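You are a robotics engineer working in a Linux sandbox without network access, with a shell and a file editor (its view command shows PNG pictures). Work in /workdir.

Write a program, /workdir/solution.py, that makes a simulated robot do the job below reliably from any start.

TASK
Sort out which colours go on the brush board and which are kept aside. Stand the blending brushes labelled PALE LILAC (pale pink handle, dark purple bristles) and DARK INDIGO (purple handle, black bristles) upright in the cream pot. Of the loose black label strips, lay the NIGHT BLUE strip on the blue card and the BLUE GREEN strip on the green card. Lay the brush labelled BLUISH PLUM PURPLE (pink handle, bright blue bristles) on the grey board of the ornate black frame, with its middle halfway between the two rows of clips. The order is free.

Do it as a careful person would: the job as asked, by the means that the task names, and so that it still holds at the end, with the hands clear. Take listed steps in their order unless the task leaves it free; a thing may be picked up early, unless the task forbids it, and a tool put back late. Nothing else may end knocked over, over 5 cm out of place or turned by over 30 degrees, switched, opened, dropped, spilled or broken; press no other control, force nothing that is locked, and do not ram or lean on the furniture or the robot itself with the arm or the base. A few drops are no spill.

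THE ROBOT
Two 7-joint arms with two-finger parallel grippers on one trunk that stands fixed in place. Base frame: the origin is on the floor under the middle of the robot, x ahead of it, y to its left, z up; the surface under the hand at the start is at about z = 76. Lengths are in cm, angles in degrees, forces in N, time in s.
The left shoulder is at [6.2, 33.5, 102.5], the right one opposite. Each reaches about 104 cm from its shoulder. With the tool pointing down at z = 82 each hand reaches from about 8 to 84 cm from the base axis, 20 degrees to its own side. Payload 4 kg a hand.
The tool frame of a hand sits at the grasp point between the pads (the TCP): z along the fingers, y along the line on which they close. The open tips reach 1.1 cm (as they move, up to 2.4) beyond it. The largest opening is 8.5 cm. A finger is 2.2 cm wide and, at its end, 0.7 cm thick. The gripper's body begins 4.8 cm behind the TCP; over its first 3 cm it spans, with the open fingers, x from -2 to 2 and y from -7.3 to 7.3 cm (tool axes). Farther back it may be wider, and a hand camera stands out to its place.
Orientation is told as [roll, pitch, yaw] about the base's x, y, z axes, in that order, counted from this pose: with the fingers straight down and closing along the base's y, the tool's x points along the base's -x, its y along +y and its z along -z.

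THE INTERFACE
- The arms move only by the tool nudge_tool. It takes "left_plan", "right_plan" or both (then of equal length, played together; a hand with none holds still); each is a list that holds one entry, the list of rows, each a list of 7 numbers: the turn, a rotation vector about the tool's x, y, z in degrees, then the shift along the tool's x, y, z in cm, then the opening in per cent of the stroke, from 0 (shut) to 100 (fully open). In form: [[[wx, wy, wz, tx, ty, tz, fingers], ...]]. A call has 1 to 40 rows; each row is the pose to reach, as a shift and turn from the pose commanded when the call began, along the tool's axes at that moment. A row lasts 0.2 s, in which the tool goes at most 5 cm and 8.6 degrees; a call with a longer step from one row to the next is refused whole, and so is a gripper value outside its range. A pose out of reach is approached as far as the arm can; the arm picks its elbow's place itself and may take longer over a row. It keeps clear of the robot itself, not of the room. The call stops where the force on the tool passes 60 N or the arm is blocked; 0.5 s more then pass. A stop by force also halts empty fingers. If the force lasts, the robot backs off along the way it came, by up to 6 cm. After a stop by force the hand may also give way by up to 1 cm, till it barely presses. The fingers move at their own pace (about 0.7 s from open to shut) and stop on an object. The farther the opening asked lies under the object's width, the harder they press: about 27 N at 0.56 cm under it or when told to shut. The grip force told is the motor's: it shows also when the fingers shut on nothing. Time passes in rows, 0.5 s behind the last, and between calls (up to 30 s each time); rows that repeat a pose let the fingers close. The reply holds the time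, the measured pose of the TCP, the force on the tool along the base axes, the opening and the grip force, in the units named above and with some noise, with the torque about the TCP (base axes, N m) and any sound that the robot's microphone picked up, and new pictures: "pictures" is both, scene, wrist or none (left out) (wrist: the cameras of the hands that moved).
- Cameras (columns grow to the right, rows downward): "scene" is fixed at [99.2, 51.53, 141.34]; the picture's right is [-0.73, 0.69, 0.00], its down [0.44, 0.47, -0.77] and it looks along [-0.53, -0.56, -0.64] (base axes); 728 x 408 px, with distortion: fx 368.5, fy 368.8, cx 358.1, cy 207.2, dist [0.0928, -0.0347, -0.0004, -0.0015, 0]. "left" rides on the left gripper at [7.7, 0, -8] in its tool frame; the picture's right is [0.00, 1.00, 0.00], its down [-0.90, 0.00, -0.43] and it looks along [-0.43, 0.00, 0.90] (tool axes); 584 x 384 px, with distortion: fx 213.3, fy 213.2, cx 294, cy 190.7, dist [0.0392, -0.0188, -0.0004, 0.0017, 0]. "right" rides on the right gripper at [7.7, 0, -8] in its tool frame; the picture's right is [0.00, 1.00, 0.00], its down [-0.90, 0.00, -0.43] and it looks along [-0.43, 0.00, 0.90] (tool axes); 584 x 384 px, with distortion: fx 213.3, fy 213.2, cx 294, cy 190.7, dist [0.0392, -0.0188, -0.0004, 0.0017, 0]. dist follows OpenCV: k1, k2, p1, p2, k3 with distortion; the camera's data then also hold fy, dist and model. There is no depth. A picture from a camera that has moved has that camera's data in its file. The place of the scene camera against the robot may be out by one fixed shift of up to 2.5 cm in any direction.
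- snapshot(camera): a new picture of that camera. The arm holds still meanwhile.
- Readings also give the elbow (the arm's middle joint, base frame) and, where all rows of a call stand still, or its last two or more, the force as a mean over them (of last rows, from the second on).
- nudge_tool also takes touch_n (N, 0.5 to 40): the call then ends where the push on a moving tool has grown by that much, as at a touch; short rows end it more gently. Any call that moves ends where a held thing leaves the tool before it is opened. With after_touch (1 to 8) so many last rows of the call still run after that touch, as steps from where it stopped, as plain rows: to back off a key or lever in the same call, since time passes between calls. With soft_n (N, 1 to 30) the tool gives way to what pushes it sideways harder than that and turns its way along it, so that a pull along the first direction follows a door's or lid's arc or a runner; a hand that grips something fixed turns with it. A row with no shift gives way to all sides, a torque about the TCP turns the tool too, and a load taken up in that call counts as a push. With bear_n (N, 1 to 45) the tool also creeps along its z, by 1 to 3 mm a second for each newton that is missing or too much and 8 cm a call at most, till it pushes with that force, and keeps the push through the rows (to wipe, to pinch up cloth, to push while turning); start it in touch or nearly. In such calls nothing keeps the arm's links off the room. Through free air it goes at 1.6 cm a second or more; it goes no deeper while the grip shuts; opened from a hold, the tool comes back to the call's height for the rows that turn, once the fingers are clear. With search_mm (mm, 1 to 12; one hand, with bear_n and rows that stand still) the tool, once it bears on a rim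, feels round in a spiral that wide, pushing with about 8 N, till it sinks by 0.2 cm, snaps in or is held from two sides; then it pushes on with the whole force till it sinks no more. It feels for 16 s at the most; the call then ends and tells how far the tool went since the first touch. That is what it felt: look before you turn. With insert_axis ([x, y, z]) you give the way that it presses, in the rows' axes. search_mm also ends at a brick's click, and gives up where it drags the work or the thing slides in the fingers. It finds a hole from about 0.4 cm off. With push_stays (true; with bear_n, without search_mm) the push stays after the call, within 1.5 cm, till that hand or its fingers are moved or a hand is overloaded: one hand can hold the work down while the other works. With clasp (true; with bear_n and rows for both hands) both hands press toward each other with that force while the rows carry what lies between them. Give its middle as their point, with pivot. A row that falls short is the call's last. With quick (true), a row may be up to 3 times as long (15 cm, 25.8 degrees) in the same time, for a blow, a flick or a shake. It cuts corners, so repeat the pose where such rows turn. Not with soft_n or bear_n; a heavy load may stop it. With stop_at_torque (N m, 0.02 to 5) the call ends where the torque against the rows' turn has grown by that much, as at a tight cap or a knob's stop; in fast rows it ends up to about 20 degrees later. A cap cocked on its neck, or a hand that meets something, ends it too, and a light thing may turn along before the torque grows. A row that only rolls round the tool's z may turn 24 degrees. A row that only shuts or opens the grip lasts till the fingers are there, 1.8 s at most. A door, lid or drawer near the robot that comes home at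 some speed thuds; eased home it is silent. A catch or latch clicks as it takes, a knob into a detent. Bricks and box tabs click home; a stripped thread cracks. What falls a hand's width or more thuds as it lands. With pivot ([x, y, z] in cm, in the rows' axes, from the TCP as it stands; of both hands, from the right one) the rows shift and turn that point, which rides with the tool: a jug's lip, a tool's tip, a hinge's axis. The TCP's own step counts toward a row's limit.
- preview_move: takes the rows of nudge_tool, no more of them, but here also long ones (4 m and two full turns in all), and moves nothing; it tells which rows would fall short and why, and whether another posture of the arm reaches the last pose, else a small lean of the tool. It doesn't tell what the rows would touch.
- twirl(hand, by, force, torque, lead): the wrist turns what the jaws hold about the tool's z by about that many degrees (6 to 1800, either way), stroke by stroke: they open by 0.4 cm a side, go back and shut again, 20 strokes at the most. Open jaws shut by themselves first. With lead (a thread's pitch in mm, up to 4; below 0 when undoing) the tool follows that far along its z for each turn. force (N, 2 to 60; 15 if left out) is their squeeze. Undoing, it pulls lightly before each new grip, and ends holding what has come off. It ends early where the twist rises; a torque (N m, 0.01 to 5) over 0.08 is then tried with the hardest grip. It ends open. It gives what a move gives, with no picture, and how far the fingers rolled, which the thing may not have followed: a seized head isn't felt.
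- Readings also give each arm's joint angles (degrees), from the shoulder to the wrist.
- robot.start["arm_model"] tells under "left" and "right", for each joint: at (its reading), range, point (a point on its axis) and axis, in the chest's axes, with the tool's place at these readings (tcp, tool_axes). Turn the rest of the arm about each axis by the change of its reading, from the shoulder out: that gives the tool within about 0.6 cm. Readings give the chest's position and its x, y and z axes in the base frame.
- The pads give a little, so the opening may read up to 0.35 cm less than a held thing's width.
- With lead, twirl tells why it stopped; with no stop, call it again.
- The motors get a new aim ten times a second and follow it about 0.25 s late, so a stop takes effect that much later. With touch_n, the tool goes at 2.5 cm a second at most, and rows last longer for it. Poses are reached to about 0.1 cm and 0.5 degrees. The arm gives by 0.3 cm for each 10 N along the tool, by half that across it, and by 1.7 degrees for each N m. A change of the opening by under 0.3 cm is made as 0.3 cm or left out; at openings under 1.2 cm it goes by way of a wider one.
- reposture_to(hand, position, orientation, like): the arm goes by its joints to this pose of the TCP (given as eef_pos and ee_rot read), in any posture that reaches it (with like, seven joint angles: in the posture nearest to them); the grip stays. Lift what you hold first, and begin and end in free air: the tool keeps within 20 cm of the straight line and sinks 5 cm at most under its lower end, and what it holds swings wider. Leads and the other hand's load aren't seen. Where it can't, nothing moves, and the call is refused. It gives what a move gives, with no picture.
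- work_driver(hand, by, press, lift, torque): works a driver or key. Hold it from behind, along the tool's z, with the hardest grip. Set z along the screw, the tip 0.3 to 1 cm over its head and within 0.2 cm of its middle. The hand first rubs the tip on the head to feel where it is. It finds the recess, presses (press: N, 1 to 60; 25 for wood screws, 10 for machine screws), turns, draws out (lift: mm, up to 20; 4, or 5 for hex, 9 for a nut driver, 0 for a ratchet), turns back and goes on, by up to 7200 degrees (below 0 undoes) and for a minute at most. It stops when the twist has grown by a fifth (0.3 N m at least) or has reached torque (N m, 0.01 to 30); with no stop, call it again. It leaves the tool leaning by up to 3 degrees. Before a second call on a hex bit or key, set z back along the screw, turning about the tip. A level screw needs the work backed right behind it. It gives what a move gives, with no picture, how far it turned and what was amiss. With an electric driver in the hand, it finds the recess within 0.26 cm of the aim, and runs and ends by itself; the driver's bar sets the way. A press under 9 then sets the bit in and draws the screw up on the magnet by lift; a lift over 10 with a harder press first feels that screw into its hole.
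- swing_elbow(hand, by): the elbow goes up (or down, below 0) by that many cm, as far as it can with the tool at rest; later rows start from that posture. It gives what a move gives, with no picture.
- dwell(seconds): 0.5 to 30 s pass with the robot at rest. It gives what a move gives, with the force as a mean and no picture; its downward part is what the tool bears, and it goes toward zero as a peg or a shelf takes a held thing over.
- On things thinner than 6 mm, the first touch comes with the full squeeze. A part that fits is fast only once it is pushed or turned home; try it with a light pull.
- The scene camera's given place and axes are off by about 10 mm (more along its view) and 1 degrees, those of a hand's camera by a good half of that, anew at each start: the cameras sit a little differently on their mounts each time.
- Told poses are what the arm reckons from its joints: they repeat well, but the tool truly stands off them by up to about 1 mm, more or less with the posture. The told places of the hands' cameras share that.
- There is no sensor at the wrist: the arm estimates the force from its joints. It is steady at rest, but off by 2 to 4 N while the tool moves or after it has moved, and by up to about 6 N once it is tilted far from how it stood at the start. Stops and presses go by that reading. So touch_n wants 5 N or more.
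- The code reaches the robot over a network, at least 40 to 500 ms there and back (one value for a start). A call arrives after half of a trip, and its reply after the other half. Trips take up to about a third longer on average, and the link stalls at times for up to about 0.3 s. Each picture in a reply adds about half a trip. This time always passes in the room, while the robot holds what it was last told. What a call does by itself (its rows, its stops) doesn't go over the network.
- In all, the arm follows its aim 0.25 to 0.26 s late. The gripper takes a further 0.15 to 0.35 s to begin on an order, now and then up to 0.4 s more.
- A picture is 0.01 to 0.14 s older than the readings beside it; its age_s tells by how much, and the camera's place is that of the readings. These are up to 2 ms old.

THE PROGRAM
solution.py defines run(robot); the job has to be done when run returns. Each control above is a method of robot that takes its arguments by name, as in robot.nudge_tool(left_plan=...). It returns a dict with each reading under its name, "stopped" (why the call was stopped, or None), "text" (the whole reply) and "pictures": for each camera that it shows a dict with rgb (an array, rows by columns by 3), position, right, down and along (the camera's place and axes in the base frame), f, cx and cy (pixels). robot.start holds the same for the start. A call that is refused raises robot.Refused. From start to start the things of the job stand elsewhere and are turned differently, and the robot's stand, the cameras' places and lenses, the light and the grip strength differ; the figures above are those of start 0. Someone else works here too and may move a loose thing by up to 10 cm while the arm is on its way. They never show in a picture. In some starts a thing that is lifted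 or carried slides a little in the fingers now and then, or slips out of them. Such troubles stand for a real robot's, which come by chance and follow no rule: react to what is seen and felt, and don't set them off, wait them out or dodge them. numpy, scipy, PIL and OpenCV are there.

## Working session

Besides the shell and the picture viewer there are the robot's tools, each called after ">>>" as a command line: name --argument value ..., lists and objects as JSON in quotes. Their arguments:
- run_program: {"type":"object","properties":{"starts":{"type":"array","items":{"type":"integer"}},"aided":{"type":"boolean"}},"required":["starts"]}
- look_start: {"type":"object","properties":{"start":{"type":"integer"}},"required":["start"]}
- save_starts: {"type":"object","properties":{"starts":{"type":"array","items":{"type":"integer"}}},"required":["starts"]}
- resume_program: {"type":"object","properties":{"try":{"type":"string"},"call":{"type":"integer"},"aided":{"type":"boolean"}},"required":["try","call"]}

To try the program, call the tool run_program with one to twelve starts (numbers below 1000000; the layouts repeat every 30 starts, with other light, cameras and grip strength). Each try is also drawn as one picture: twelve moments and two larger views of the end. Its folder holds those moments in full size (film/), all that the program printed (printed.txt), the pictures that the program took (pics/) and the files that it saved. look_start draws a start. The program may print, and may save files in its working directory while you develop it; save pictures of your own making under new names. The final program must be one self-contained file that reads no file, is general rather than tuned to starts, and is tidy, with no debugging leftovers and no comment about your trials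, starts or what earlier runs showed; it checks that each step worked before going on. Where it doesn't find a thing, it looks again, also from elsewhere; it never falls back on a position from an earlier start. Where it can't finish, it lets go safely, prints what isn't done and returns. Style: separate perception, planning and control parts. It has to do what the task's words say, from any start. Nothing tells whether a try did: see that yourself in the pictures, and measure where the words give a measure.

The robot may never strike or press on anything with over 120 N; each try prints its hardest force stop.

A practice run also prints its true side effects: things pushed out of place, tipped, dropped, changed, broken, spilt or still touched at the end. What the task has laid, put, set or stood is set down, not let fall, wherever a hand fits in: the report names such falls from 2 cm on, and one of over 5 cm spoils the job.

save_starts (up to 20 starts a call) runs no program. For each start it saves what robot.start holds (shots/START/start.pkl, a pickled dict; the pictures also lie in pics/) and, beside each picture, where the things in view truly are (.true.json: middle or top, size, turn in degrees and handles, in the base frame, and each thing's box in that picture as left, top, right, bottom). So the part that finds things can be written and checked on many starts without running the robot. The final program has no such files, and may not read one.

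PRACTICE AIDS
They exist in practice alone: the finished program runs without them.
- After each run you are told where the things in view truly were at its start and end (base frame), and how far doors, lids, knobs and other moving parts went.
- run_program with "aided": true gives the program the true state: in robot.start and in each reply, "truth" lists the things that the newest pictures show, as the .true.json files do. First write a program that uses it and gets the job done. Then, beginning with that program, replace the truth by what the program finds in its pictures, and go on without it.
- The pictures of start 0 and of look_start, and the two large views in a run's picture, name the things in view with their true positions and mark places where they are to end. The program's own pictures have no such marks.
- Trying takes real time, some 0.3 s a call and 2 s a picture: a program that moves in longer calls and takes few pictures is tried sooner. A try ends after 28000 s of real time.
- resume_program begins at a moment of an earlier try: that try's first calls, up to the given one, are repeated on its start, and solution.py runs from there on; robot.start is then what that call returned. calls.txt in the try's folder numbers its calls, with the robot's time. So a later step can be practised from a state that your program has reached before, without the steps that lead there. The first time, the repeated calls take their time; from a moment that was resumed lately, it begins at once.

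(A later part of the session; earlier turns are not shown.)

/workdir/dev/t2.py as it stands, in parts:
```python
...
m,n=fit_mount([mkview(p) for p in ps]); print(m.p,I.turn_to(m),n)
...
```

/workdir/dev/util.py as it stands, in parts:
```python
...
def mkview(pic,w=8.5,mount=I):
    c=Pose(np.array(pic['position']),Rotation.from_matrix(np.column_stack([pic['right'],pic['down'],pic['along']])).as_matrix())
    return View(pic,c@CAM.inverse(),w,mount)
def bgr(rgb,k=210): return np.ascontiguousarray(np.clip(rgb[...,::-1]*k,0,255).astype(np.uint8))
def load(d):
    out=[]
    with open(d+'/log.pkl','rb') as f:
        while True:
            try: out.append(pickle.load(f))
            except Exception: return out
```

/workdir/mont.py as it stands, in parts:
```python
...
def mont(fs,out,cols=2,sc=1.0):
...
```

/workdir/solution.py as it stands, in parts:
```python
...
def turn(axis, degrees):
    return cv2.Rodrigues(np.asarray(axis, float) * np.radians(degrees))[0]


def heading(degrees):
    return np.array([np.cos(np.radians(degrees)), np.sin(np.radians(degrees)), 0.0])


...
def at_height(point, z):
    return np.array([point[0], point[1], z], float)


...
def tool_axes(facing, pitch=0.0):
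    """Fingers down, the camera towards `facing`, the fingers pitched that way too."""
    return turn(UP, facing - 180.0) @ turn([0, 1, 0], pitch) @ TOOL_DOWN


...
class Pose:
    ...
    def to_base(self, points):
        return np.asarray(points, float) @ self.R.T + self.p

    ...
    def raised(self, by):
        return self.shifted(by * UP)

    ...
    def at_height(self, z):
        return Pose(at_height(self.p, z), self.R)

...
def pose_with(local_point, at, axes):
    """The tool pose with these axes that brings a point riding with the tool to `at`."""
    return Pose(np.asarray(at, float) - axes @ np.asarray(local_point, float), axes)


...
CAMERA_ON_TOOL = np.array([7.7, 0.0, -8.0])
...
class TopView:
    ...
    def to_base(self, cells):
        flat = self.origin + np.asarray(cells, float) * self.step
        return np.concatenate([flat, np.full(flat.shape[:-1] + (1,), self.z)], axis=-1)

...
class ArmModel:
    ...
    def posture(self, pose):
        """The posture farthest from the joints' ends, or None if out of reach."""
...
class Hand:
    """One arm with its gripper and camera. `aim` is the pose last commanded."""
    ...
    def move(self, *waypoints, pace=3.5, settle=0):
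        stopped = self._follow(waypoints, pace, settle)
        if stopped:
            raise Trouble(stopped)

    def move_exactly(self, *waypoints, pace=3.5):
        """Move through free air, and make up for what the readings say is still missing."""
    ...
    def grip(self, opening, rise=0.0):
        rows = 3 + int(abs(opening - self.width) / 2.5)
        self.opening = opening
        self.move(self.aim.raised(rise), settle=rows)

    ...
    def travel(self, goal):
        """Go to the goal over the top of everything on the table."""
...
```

```bash
cd /workdir; cat src/g_kin.py src/m_control.py; cat dev/logwrap.py dev/util.py dev/e5.py mont.py tt.py dev/lg.py
```

```text
# ======================================================================
# Planning
# ======================================================================


@dataclass
class Posture:
    joints: np.ndarray
    ease: float


class ArmModel:
    """Closed-form postures of a shoulder-elbow-wrist arm, with the elbow up."""

    SWIVELS = np.radians(np.arange(-30.0, 66.0, 5.0))
    STRETCH_RESERVE = 0.5
    TRUNK_CLEARANCE = 14.0

    def __init__(self, start, side):
        model = start["arm_model"][side]
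        points = np.array(list(model["point"]) + [model["tcp"]], float)
        axes, tool = unit(model["axis"]), np.array(model["tool_axes"], float).T
        for j, reading in enumerate(model["at"]):
            undo = turn(axes[j], -reading)
            points[j + 1:] = (points[j + 1:] - points[j]) @ undo.T + points[j]
            axes[j + 1:] = axes[j + 1:] @ undo.T
            tool = undo @ tool
        self.shoulder = at_height(points[0], points[1, 2]) + start["chest position"]
        self.upper, self.fore, self.hand = np.diff(points[[1, 3, 5, 7], 2])
        self.signs = np.sign(axes[:, 1] + axes[:, 2])
        self.tool_at_zero = tool
        self.limits = np.array(model["range"], float)
        self.outward = np.sign(self.shoulder[1])

    def posture(self, pose):
        """The posture farthest from the joints' ends, or None if out of reach."""
        span = pose.p - self.hand * pose.R[:, 2] - self.shoulder
        length = np.linalg.norm(span)
        if not self.upper - self.fore < length < self.upper + self.fore - self.STRETCH_RESERVE:
            return None
        if np.hypot(*(self.shoulder + span)[:2]) < self.TRUNK_CLEARANCE:
            return None
        along = span / length
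        above = unit(UP - along * along[2])
        aside = self.outward * np.cross(above, along)
        foot = (self.upper ** 2 + length ** 2 - self.fore ** 2) / (2 * length)
        ring = np.outer(np.cos(self.SWIVELS), above) + np.outer(np.sin(self.SWIVELS), aside)
        elbows = foot * along + np.sqrt(self.upper ** 2 - foot ** 2) * ring
        frames, joints = Rotation.identity(len(elbows)), []
        for link in (unit(elbows), unit(span - elbows), pose.R[:, 2].copy()):
            v = frames.apply(link, inverse=True)
            pair = np.c_[np.arctan2(v[:, 1], v[:, 0]), np.arccos(np.clip(v[:, 2], -1, 1))]
            frames = frames * Rotation.from_euler("ZY", pair)
            joints.append(pair)
        v = frames.apply(pose.R @ self.tool_at_zero[0], inverse=True)
        joints = np.degrees(np.c_[np.hstack(joints), np.arctan2(v[:, 1], v[:, 0])]) * self.signs
        room = np.minimum(joints - self.limits[:, 0], self.limits[:, 1] - joints).min(axis=1)
        ease = np.minimum(room, 25.0) - 0.15 * np.abs(np.degrees(self.SWIVELS) - 15.0)
        ease[(room < 3.0) | (elbows[:, 2] < 0.0)] = -np.inf
        best = np.argmax(ease)
        return Posture(joints[best], ease[best]) if np.isfinite(ease[best]) else None

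    def ease(self, *poses):
        """The least ease of these poses; minus infinity if one is out of reach."""
        least = np.inf
        for pose in poses:
            posture = self.posture(pose)
            if posture is None:
                return -np.inf
            least = min(least, posture.ease)
        return least

    def overhead(self, pose, z):
        """The pose lifted to z at least, and drawn in as far as the reach up there wants."""
        lifted = pose.at_height(max(z, pose.p[2]))
        span = lifted.p - self.hand * lifted.R[:, 2] - self.shoulder
        reach = np.sqrt((self.upper + self.fore - 1.5) ** 2 - span[2] ** 2)
        excess = max(np.hypot(*span[:2]) - reach, 0.0)
        return lifted.shifted(-excess * unit(at_height(span, 0.0)))


# ======================================================================
# Control
# ======================================================================

TRAVEL_Z = 100.0
TOUCH_N = 5.5


class Trouble(Exception):
    """A step did not go as planned."""


class Hand:
    """One arm with its gripper and camera. `aim` is the pose last commanded."""

    ROW_TURN = 8.0
    CALL_TURN = 160.0

    def __init__(self, robot, readings, side):
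        self.robot, self.readings, self.side = robot, readings, side
        self.model = ArmModel(robot.start, side)
        self.mount = Pose(np.zeros(3), np.eye(3))
        self.aim, self.opening = self.pose, min(self.width, FULL_OPENING)
        self.rest = Pose(np.array([30.0, 66.0 * self.model.outward, 108.0]),
                         tool_axes(-60.0 * self.model.outward))

    @property
    def pose(self):
        rotation = Rotation.from_euler("xyz", self.readings[self.side + "_ee_rot"], degrees=True)
        return Pose(np.array(self.readings[self.side + "_eef_pos"], float), rotation.as_matrix() @ TOOL_DOWN)

    @property
    def width(self):
        return float(self.readings[self.side + "_gripper_width"])

    @property
    def joints(self):
        return np.array(self.readings[self.side + "_joint angles"], float)

    def view_of(self, reply):
        return View(reply["pictures"][self.side], self.pose, self.width, self.mount)

    def look(self):
        return self.view_of(self.robot.snapshot(camera=self.side))

    def _call(self, control, **arguments):
        try:
            reply = control(**arguments)
        except self.robot.Refused as refusal:
            raise Trouble(f"the {self.side} arm refused a move: {refusal}") from refusal
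        self.readings.update(reply)
        return reply

    def _plan(self, poses):
        stroke = float(np.clip(100.0 * self.opening / FULL_OPENING, 0.0, 100.0))
        rows = [[*self.aim.turn_to(pose).tolist(), *self.aim.to_local(pose.p).tolist(), stroke]
                for pose in poses]
        return {self.side + "_plan": [rows]}

    def can_follow(self, *waypoints):
        try:
            return "fall short" not in self.robot.preview_move(**self._plan(waypoints))["text"]
        except self.robot.Refused:
            return False

    def _follow(self, waypoints, pace, settle, **options):
        """Go through the waypoints at `pace` cm a row; returns why it stopped, or None."""
        rows = []
        for first, last in zip([self.aim, *waypoints], waypoints):
            shift, angle = first.gap_to(last)
            count = int(np.ceil(max(shift / pace, angle / self.ROW_TURN, 1.0)))
            rows += [first.towards(last, k / count) for k in range(1, count + 1)]
        rows += rows[-1:] * settle
        while rows:
            batch = list(itertools.takewhile(lambda row: self.aim.gap_to(row)[1] < self.CALL_TURN, rows[:40]))
            rows = rows[len(batch):]
            reply = self._call(self.robot.nudge_tool, **self._plan(batch), **options)
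            if reply["stopped"]:
                self.aim = self.pose
                return reply["stopped"]
            if "out of reach" in reply["text"]:
                self.aim = self.pose
                raise Trouble(f"the {self.side} arm fell short")
            self.aim = batch[-1]
        return None

    def move(self, *waypoints, pace=3.5, settle=0):
        stopped = self._follow(waypoints, pace, settle)
        if stopped:
            raise Trouble(stopped)

    def move_exactly(self, *waypoints, pace=3.5):
        """Move through free air, and make up for what the readings say is still missing."""
        self.move(*waypoints, pace=pace, settle=1)
        for _ in range(2):
            shift, angle = self.pose.gap_to(waypoints[-1])
            if shift < 0.12 and angle < 0.7:
                return
            self.aim = self.pose
            self.move(waypoints[-1], pace=1.0, settle=1)
        if self.pose.gap_to(waypoints[-1])[0] > 0.4:
            raise Trouble(f"the {self.side} hand does not get to its place")

    def feel(self, goal, pace=0.15, force=TOUCH_N):
        """Creep towards the goal till the tool touches something; tells whether it did."""
        stopped = self._follow([goal], pace, 0, touch_n=force)
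        if stopped and "as was asked" not in stopped:
            raise Trouble(stopped)
        return bool(stopped)

    def grip(self, opening, rise=0.0):
        rows = 3 + int(abs(opening - self.width) / 2.5)
        self.opening = opening
        self.move(self.aim.raised(rise), settle=rows)

    def reposture(self, pose):
        posture = self.model.posture(pose)
        if posture is None:
            raise Trouble(f"the {self.side} arm has no posture for a pose")
        with warnings.catch_warnings():
            warnings.simplefilter("ignore")
            angles = Rotation.from_matrix(pose.R @ TOOL_DOWN).as_euler("xyz", degrees=True)
        reply = self._call(self.robot.reposture_to, hand=self.side, position=pose.p.tolist(),
                           orientation=angles.tolist(), like=posture.joints.tolist())
        self.aim = self.pose if reply["stopped"] else pose
        if reply["stopped"]:
            raise Trouble(reply["stopped"])

    def travel(self, goal):
        """Go to the goal over the top of everything on the table."""
        up, over = (self.model.overhead(pose, TRAVEL_Z) for pose in (self.aim, goal))
        posture = self.model.posture(over)
        alike = posture and np.all(np.abs(posture.joints - self.joints) < [70, 70, 70, 70, 70, 70, 150])
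        if alike and self.can_follow(up, over, goal):
            self.move_exactly(up, over, goal)
            return
        if self.aim.p[2] < TRAVEL_Z:
            self.move(up)
        self.reposture(over)
        self.move_exactly(goal)




import pickle as _pk
class _Log:
    def __init__(s, robot):
        s._r = robot; s.start = robot.start; s.Refused = robot.Refused
        s._f = open('log.pkl', 'wb'); _pk.dump(('start', {}, robot.start), s._f)
    def __getattr__(s, name):
        def call(**kw):
            try: rep = getattr(s._r, name)(**kw)
            except s.Refused as e:
                _pk.dump((name, kw, {'refused': str(e)}), s._f); raise
            _pk.dump((name, kw, rep), s._f); s._f.flush()
            return rep
        return call
_run = run
def run(robot):
    _run(_Log(robot))
import glob,pickle,time,sys
sys.path.insert(0,'/workdir')
from mont import mont
for _f in sorted(glob.glob('/workdir/src/*.py')): exec(compile(open(_f).read(),_f,'exec'))
I=Pose(np.zeros(3),np.eye(3))
CAM=Pose(CAMERA_ON_TOOL,Rotation.from_matrix(np.column_stack([[0,1,0],[-.9026,0,-.4305],[-.4305,0,.9026]])).as_matrix())
def mkview(pic,w=8.5,mount=I):
    c=Pose(np.array(pic['position']),Rotation.from_matrix(np.column_stack([pic['right'],pic['down'],pic['along']])).as_matrix())
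    return View(pic,c@CAM.inverse(),w,mount)
def bgr(rgb,k=210): return np.ascontiguousarray(np.clip(rgb[...,::-1]*k,0,255).astype(np.uint8))
def load(d):
    out=[]
    with open(d+'/log.pkl','rb') as f:
        while True:
            try: out.append(pickle.load(f))
            except Exception: return out
import pickle,time
def look_pose(point,height,facing,pitch):
    return pose_with([7.7,0,-8],at_height(point,76+height),tool_axes(facing,pitch))
def run(robot):
    shots=[robot.start]; rd=dict(robot.start)
    H={s:Hand(robot,rd,s) for s in('left','right')}
    rng=np.random.default_rng(int(rd['left_eef_pos'][0]*100))
    T=robot.start['truth']
    def snap(s): shots.append(robot.snapshot(camera=s)); pickle.dump(shots,open('shots.pkl','wb'))
    print(robot.preview_move(left_plan=[[[0,0,0,1,0,0,100]]])['text'])
    H['right'].travel(H['right'].rest)
    for s,sg in(('left',1),('right',-1)):
        h=H[s]
        for pt,hgt,f,pitch in [((42,sg*22),40,180+sg*15,18),((56,sg*12),28,-sg*90,5),((62,sg*18),36,0,22),((54,sg*12),28,sg*70,20)]:
            h.travel(look_pose(pt,hgt,f,pitch)); snap(s)
        if s=='left':
            b=[t for t in T if t['name']=='board middle'][0]['top']
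            h.travel(look_pose(np.array(b)-[5,0,0],27,0,25)); snap(s)
            h.travel(h.rest)
    B=[t for t in T if t['name']=='blending brush'][:3]
    St=[t for t in T if t['name']=='label strip']
    for t in St[:4]:
        h.travel(look_pose(np.array(t['centre'])+[2,0,0],15,170,10)); snap('right')
    for k,t in enumerate(B):
        ax=heading(t['yaw']); g=at_height(t['centre'],76.35)+1.9*ax
        h.travel(look_pose(g-2*ax,19,t['yaw'],20)); snap('right')
        G=pose_with([0,0,2.4],g,tool_axes(t['yaw'],12))
        h.opening=1.6; h.move_exactly(G.raised(4)); h.move(G,pace=1); h.grip(0); print(h.width)
        try:
            h.move(G.raised(6),pace=1)
            P=Pose(np.array([45,-22+k*9,91.]),turn(heading(20),rng.uniform(-50,10))@tool_axes(rng.uniform(0,60),rng.uniform(0,50)))
            h.move(P,pace=2)
        except Trouble as e: print(e, rd['text'])
        h.grip(8.5)
    h.travel(look_pose((42,-12),30,0,20)); snap('right')
    B=[t for t in shots[-1]['truth'] if t['name']=='blending brush'][:3]
    for t in B:
        print(t)
        h.travel(look_pose(np.array(t['centre'])-[2,0,0],24,0,20)); snap('right')
import cv2,sys,numpy as np
def mont(fs,out,cols=2,sc=1.0):
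    ims=[cv2.imread(f) if isinstance(f,str) else f for f in fs]
    ims=[cv2.resize(i,None,fx=sc,fy=sc,interpolation=cv2.INTER_CUBIC if sc>1 else cv2.INTER_AREA) for i in ims]
    H=max(i.shape[0] for i in ims);W=max(i.shape[1] for i in ims)
    rows=(len(ims)+cols-1)//cols
    M=np.zeros((H*rows,W*cols,3),np.uint8)
    for k,i in enumerate(ims):
        if i.ndim==2: i=np.dstack([i]*3)
        M[k//cols*H:k//cols*H+i.shape[0],k%cols*W:k%cols*W+i.shape[1]]=i
    cv2.imwrite(out,M)
if __name__=='__main__': mont(sys.argv[3:],'v/m.png',int(sys.argv[1]),float(sys.argv[2]))
import json,pickle,numpy as np,sys
for s in map(int,sys.argv[1:]):
    th={}
    for c in ['scene','left','right']:
        for t in json.load(open(f'shots/{s}/pics/000_{c}.true.json'))['things']:
            th[(t['name'],tuple(t.get('centre',t.get('top'))))]=t
    d=pickle.load(open(f'shots/{s}/start.pkl','rb'))
    print('==',s,d['left_eef_pos'],d['left_ee_rot'],d['right_eef_pos'],d['right_ee_rot'],d['chest position'],d['pictures']['left']['f'],d['pictures']['right']['f'],d['pictures']['left']['rgb'].shape,d['pictures']['scene']['position'])
    out={}
    for k in sorted(th):
        t=th[k]
        if 'own_corners' in t:
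            c=np.array(t['own_corners']); v=c[1]-c[0]
            out.setdefault(k[0],[]).append(f"{k[1]} L{np.linalg.norm(v):.1f} a{np.degrees(np.arctan2(v[1],v[0])):.0f} top{t['top_z']}")
        else: out.setdefault(k[0],[]).append(f"{k[1]} {t.get('yaw')}")
    for k,v in out.items():
        if 'tongue' not in k: print('  ',k[-6:],'; '.join(v))
import pickle,sys,numpy as np
L=[]
with open(sys.argv[1]+'/log.pkl','rb') as f:
    while True:
        try: L.append(pickle.load(f))
        except Exception: break
a=int(sys.argv[2]) if len(sys.argv)>2 else 0; b=int(sys.argv[3]) if len(sys.argv)>3 else None
for i,(n,kw,r) in list(enumerate(L))[a:b]:
    s=kw.get('hand') or kw.get('camera') or ('left' if 'left_plan' in kw else 'right')
    if 'refused' in r: print(i,n,'REFUSED',r['refused'])
    elif n=='preview_move': print(i,'preview',r['text'][:200])
    elif n=='snapshot': print(i,'snap',s)
    else:
        ex=[l for l in r['text'].split('\n') if not l.startswith(('left_','right_','chest','time')) and 'allow' not in l]
        print(i,n[:5],s[0],r['time'],r[s+'_eef_pos'],np.round(r[s+'_ee_rot']).astype(int),'F',r[s+'_wrist_force'][2],'w',r[s+'_gripper_width'],np.round(r[s+'_joint angles']).astype(int),' '.join(ex)[:170].replace('the force on the tool changed by as much as was asked; the commanded pose now lies on the row\'s line, as far along as the tool got','TOUCH'))
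```

View /workdir/start0/pics/000_scene.png

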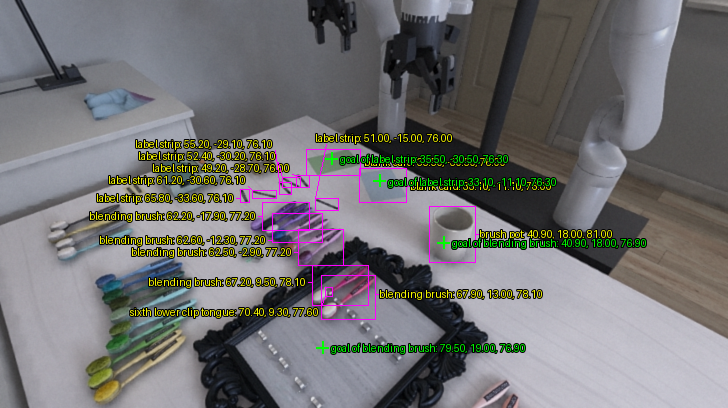

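```bash
cd /workdir; cat dev/t2.py; cat > dev/t3.py <<'E'
exec(open('dev/util.py').read())
S=pickle.load(open('runs/010_start4/shots.pkl','rb'))
print(len(S),[list(s['pictures']) for s in S])
ims=[]
for s in S[1:]:
    for c,p in s['pictures'].items():
        v=mkview(p); im=bgr(v.rgb); im[v.clear==0]//=2; im[v.clear==0,2]+=60; ims.append(im)
mont(ims,'v/m.png',3,1.0)
print(S[0]['truth'][0], S[0]['truth'][3])
E
python3 dev/t3.py
```

```text
exec(open('/workdir/dev/util.py').read())
S=pickle.load(open('runs/003_start0/shots.pkl','rb'))[:7]+pickle.load(open('runs/007_start0/shots.pkl','rb'))
ps=[s['pictures']['right'] for s in S[:9]]
m,n=fit_mount([mkview(p) for p in ps]); print(m.p,I.turn_to(m),n)
vs=[mkview(p,8.5,m) for p in ps]
out=[]
def patch(v,c,yaw,z,L,W,st):
    x,y=np.meshgrid(np.arange(-L,L,st),np.arange(W,-W,-st))
    return bgr(v.sample(Pose(at_height(c,z),turn(UP,yaw)).to_base(np.dstack([x,y,0*x])))[0])
for v,c,yaw,z in [(vs[7],(62.2,-17.9),4,76.6),(vs[8],(62.5,-2.9),9,76.6),(vs[7],(62.6,-12.3),1,76.6),(vs[7],(62.2,-17.9),4,78.1)]:
    im=patch(v,c,yaw,z,8.45,2,0.02)
    for k in range(17): cv2.line(im,(k*50,0),(k*50,12),(0,0,255)); cv2.putText(im,str(k-1),(k*50,25),0,0.4,(0,0,255))
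    for k in (-1,0,1): im[100+50*k,::6]=(0,255,0)
    out.append(im)
for v,c,yaw in [(vs[2],(61.2,-30.6),-63),(vs[2],(65.8,-33.6),-106),(vs[1],(65.8,-33.6),-106),(vs[6],(51,-15),-76)]:
    out.append(patch(v,c,yaw,76.1,4.2,1,0.01))
mont(out,'v/m.png',2,1)
10 [['scene', 'right', 'left'], ['left'], ['left'], ['left'], ['left'], ['left'], ['right'], ['right'], ['right'], ['right']]
{'name': 'blending brush', 'centre': [62.5, -2.9, 77.2], 'size': [14.9, 2.5, 2.4], 'yaw': 9.0, 'tilt': 0, 'foot_top_z': [76.0, 78.3]} {'name': 'label strip', 'centre': [65.8, -33.6, 76.1], 'corners': [[67.1, -30.6, 76.3], [66.3, -30.3, 76.3], [64.5, -36.6, 76.3], [65.3, -36.9, 76.3]], 'top_z': 76.3, 'own_corners': [[66.3, -30.3, 76.3], [64.5, -36.6, 76.3], [65.3, -36.9, 76.3], [67.1, -30.6, 76.3]], 'lies_open': 1.0}
```

View /workdir/v/m.png

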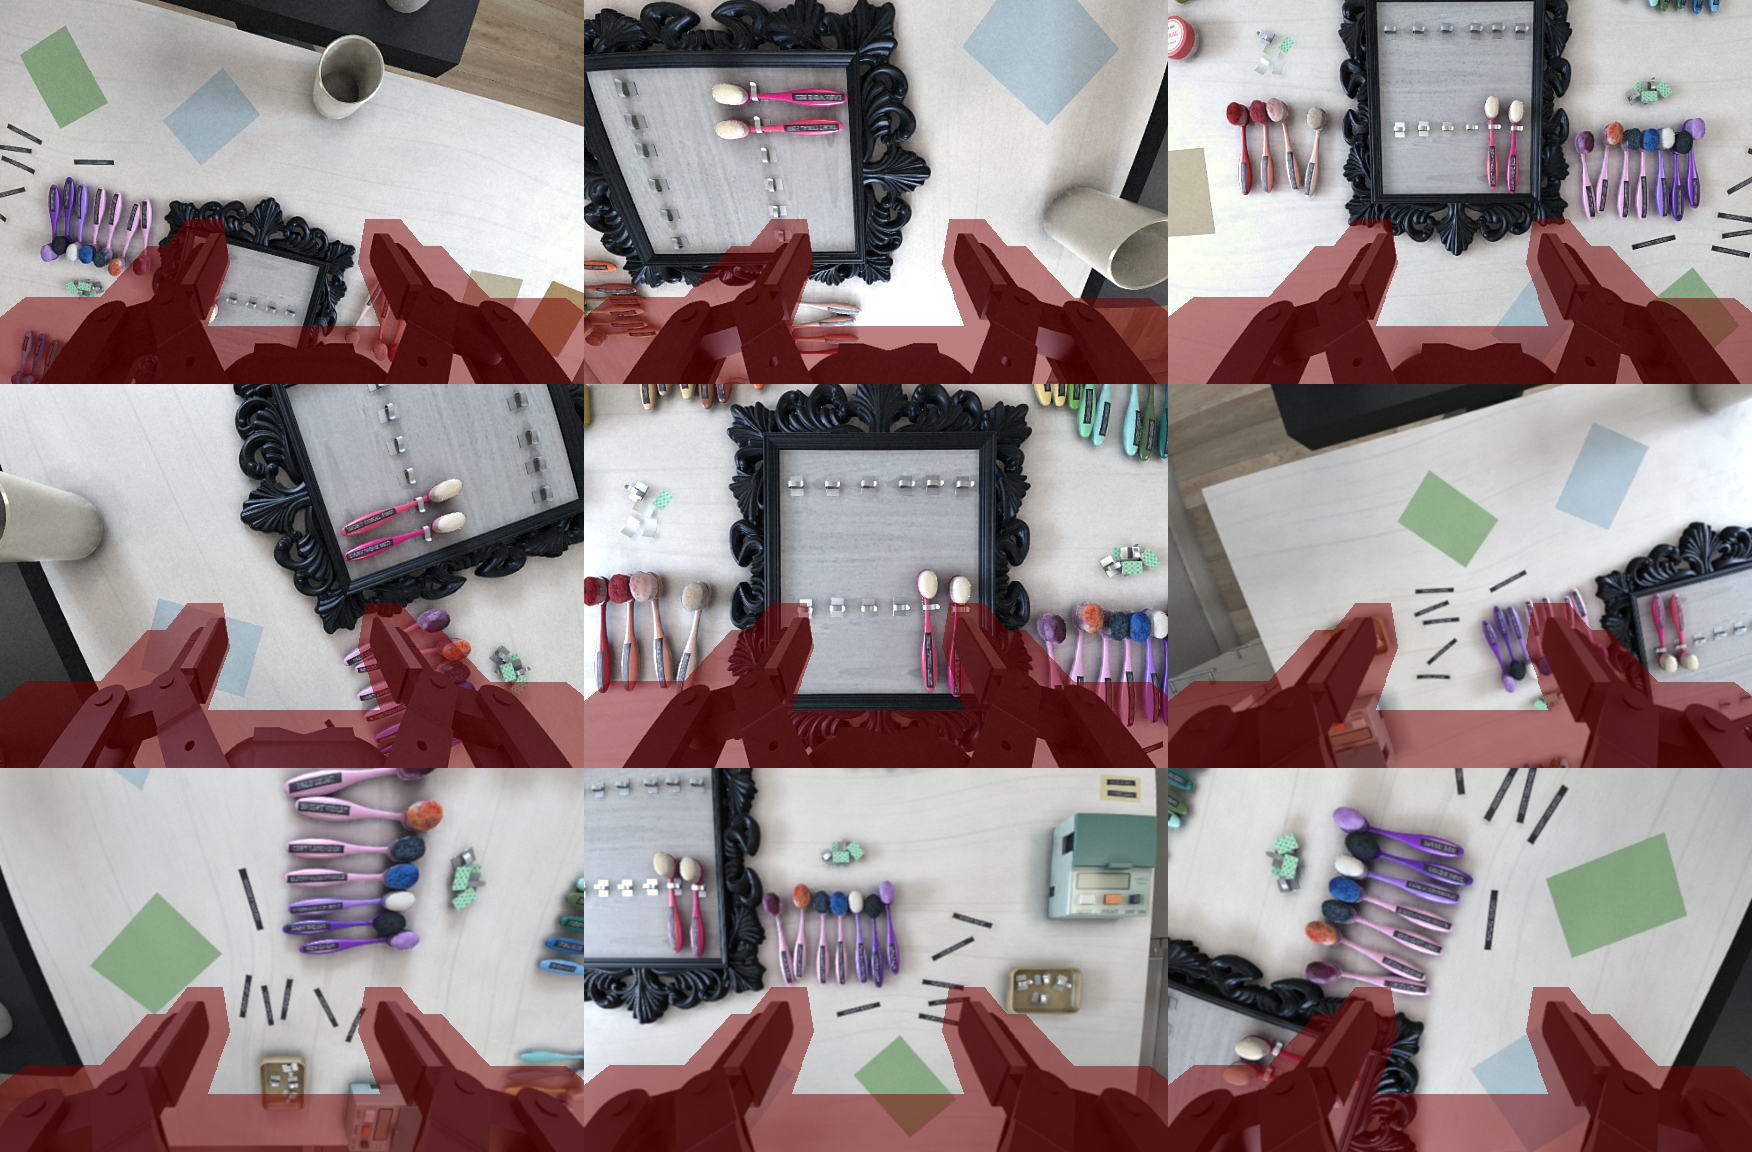

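```bash
cd /workdir; cat > dev/e6.py <<'E'
import pickle,time
def look_pose(point, distance, facing, pitch, ray=12.0):
    along = np.array([-np.sin(np.radians(ray)), 0.0, np.cos(np.radians(ray))])
    return pose_with(CAMERA_ON_TOOL + distance * along, point, tool_axes(facing, pitch))
def plan_look(h, point, distance):
    best=(-np.inf,None)
    for facing,pitch in itertools.product(range(0,360,15),range(-28,43,10)):
        pose=look_pose(point,distance,facing,pitch)
        if pose.to_base([0,0,1.2])[2]<81.5: continue
        p=h.model.posture(pose)
        if p is None: continue
        sc=min(p.ease,15)-0.8*abs(pitch-12)-0.1*np.abs(p.joints-h.joints).max()
        if sc>best[0]: best=(sc,pose,facing,pitch)
    return best[1]
def run(robot):
    rd=dict(robot.start)
    H={s:Hand(robot,rd,s) for s in('left','right')}
    rng=np.random.default_rng(int(rd['left_eef_pos'][0]*100))
    T=robot.start['truth']
    def snap(s): return robot.snapshot(camera=s)
    def look(h,p,d): h.travel(plan_look(h,np.array(p),d)); return snap(h.side)
    H['right'].travel(H['right'].rest)
    B=[t for t in T if t['name']=='blending brush'][:3]
    St=[t for t in T if t['name']=='label strip']
    for s,sg in(('left',1),('right',-1)):
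        h=H[s]
        for pt,hgt,f,pitch in [((40,sg*22),42,180+sg*15,18),((56,sg*12),28,-sg*90,5),((62,sg*18),36,0,22),((54,sg*12),28,sg*70,20)]:
            h.travel(pose_with(CAMERA_ON_TOOL,at_height(pt,76+hgt),tool_axes(f,pitch))); snap(s)
        if s=='left':
            look(h,[t for t in T if t['name']=='board middle'][0]['top'],30)
            look(h,B[2]['centre'],20)
            look(h,np.array([t for t in T if t['name']=='brush pot'][0]['centre'])+[0,0,5],24)
            h.travel(h.rest)
    for t in St:
        look(h,t['centre'],13)
    for k,t in enumerate(B):
      try:
        ax=heading(t['yaw']); g=at_height(t['centre'],76.1)+1.9*ax
        look(h,t['centre'],20)
        G=pose_with([-1.1,0,2.4],g-1.1*ax,tool_axes(t['yaw'],8))
        h.travel(G.raised(6)); snap('right')
        h.opening=1.6; h.move_exactly(G.raised(3.5),pace=0.5); h.move(G,pace=1); h.grip(0); print(h.width)
        h.move(G.raised(6),pace=1); snap('right')
        P=Pose(np.array([45,-22+k*9,91.]),turn(heading(20),rng.uniform(-50,10))@tool_axes(rng.uniform(0,60),rng.uniform(0,50)))
        h.move(P,pace=2)
      except Trouble as e: print(e)
      h.grip(8.5)
    r=look(h,(42,-12,76),32)
    for t in [t for t in r['truth'] if t['name']=='blending brush'][:3]:
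        look(h,t['centre'],20)
E
cat src/*.py dev/e6.py dev/logwrap.py > solution.py; python3 -c "import solution"; python3 tt.py 3 6 7 9 | grep -v strip | cut -c1-200
```

```text
== 3 [36.85, 7.46, 113.78] [0.0, 0.1, 0.0] [39.28, -23.93, 115.38] [0.0, 0.0, 0.0] [0.0, 0.01, 102.45] 213.3 213.3 (384, 584, 3) [ 76.52  67.76 148.81]
   e clip (55.7, -36.8, 76.5) -78.0
   k card (29.1, -29.9, 76.0) 140.0; (35.2, -4.6, 76.0) 99.0
    brush (62.2, -12.9, 77.2) 4.0; (62.5, 2.1, 77.2) 9.0; (62.6, -7.3, 77.2) 1.0
   middle (79.5, 24.0, 76.9) -90.0
   sh pot (31.2, 25.0, 81.0) -176.0
== 6 [42.03, 18.78, 111.24] [-0.1, -0.2, 0.0] [42.29, -18.05, 114.3] [-0.1, 0.3, -0.3] [-0.0, 0.01, 102.49] 213.3 213.3 (384, 584, 3) [ 85.35  40.97 172.44]
   e clip (55.7, -31.8, 76.5) -78.0
   k card (26.8, -0.6, 76.0) -159.0; (43.6, -39.4, 76.0) -3.0
    brush (62.2, -7.9, 77.2) 4.0; (62.5, 7.1, 77.2) 9.0; (62.6, -2.3, 77.2) 1.0
   middle (79.5, 29.0, 76.9) -90.0
   sh pot (38.6, 24.5, 81.0) -41.0
== 7 [42.66, 17.12, 115.24] [0.0, 0.0, 0.0] [41.81, -19.14, 107.51] [0.1, 0.0, 0.0] [0.0, 0.02, 102.47] 213.3 213.3 (384, 584, 3) [100.79 -53.3  145.38]
   e clip (53.1, -29.8, 76.5) -10.0; (55.7, -26.8, 76.5) -78.0
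   k card (36.9, -2.0, 76.0) -97.0; (39.5, -28.9, 76.0) 83.0
    brush (62.2, -2.9, 77.2) 4.0; (62.5, 12.1, 77.2) 9.0; (62.6, 2.7, 77.2) 1.0
   middle (79.5, 34.0, 76.9) -90.0
   sh pot (38.2, 19.9, 81.0) 159.0
== 9 [37.03, 6.56, 115.04] [0.1, 0.0, 0.0] [36.12, -28.47, 115.47] [0.1, 0.0, 0.0] [0.01, 0.01, 102.46] 213.3 213.3 (384, 584, 3) [ 72.5   55.78 158.78]
   k card (29.3, -12.7, 76.0) -126.0; (38.1, -35.1, 76.0) -36.0
    brush (62.2, -17.9, 77.2) 4.0; (62.5, -2.9, 77.2) 9.0; (62.6, -12.3, 77.2) 1.0
   middle (79.5, 19.0, 76.9) -90.0
   sh pot (32.8, 23.5, 81.0) -115.0
```

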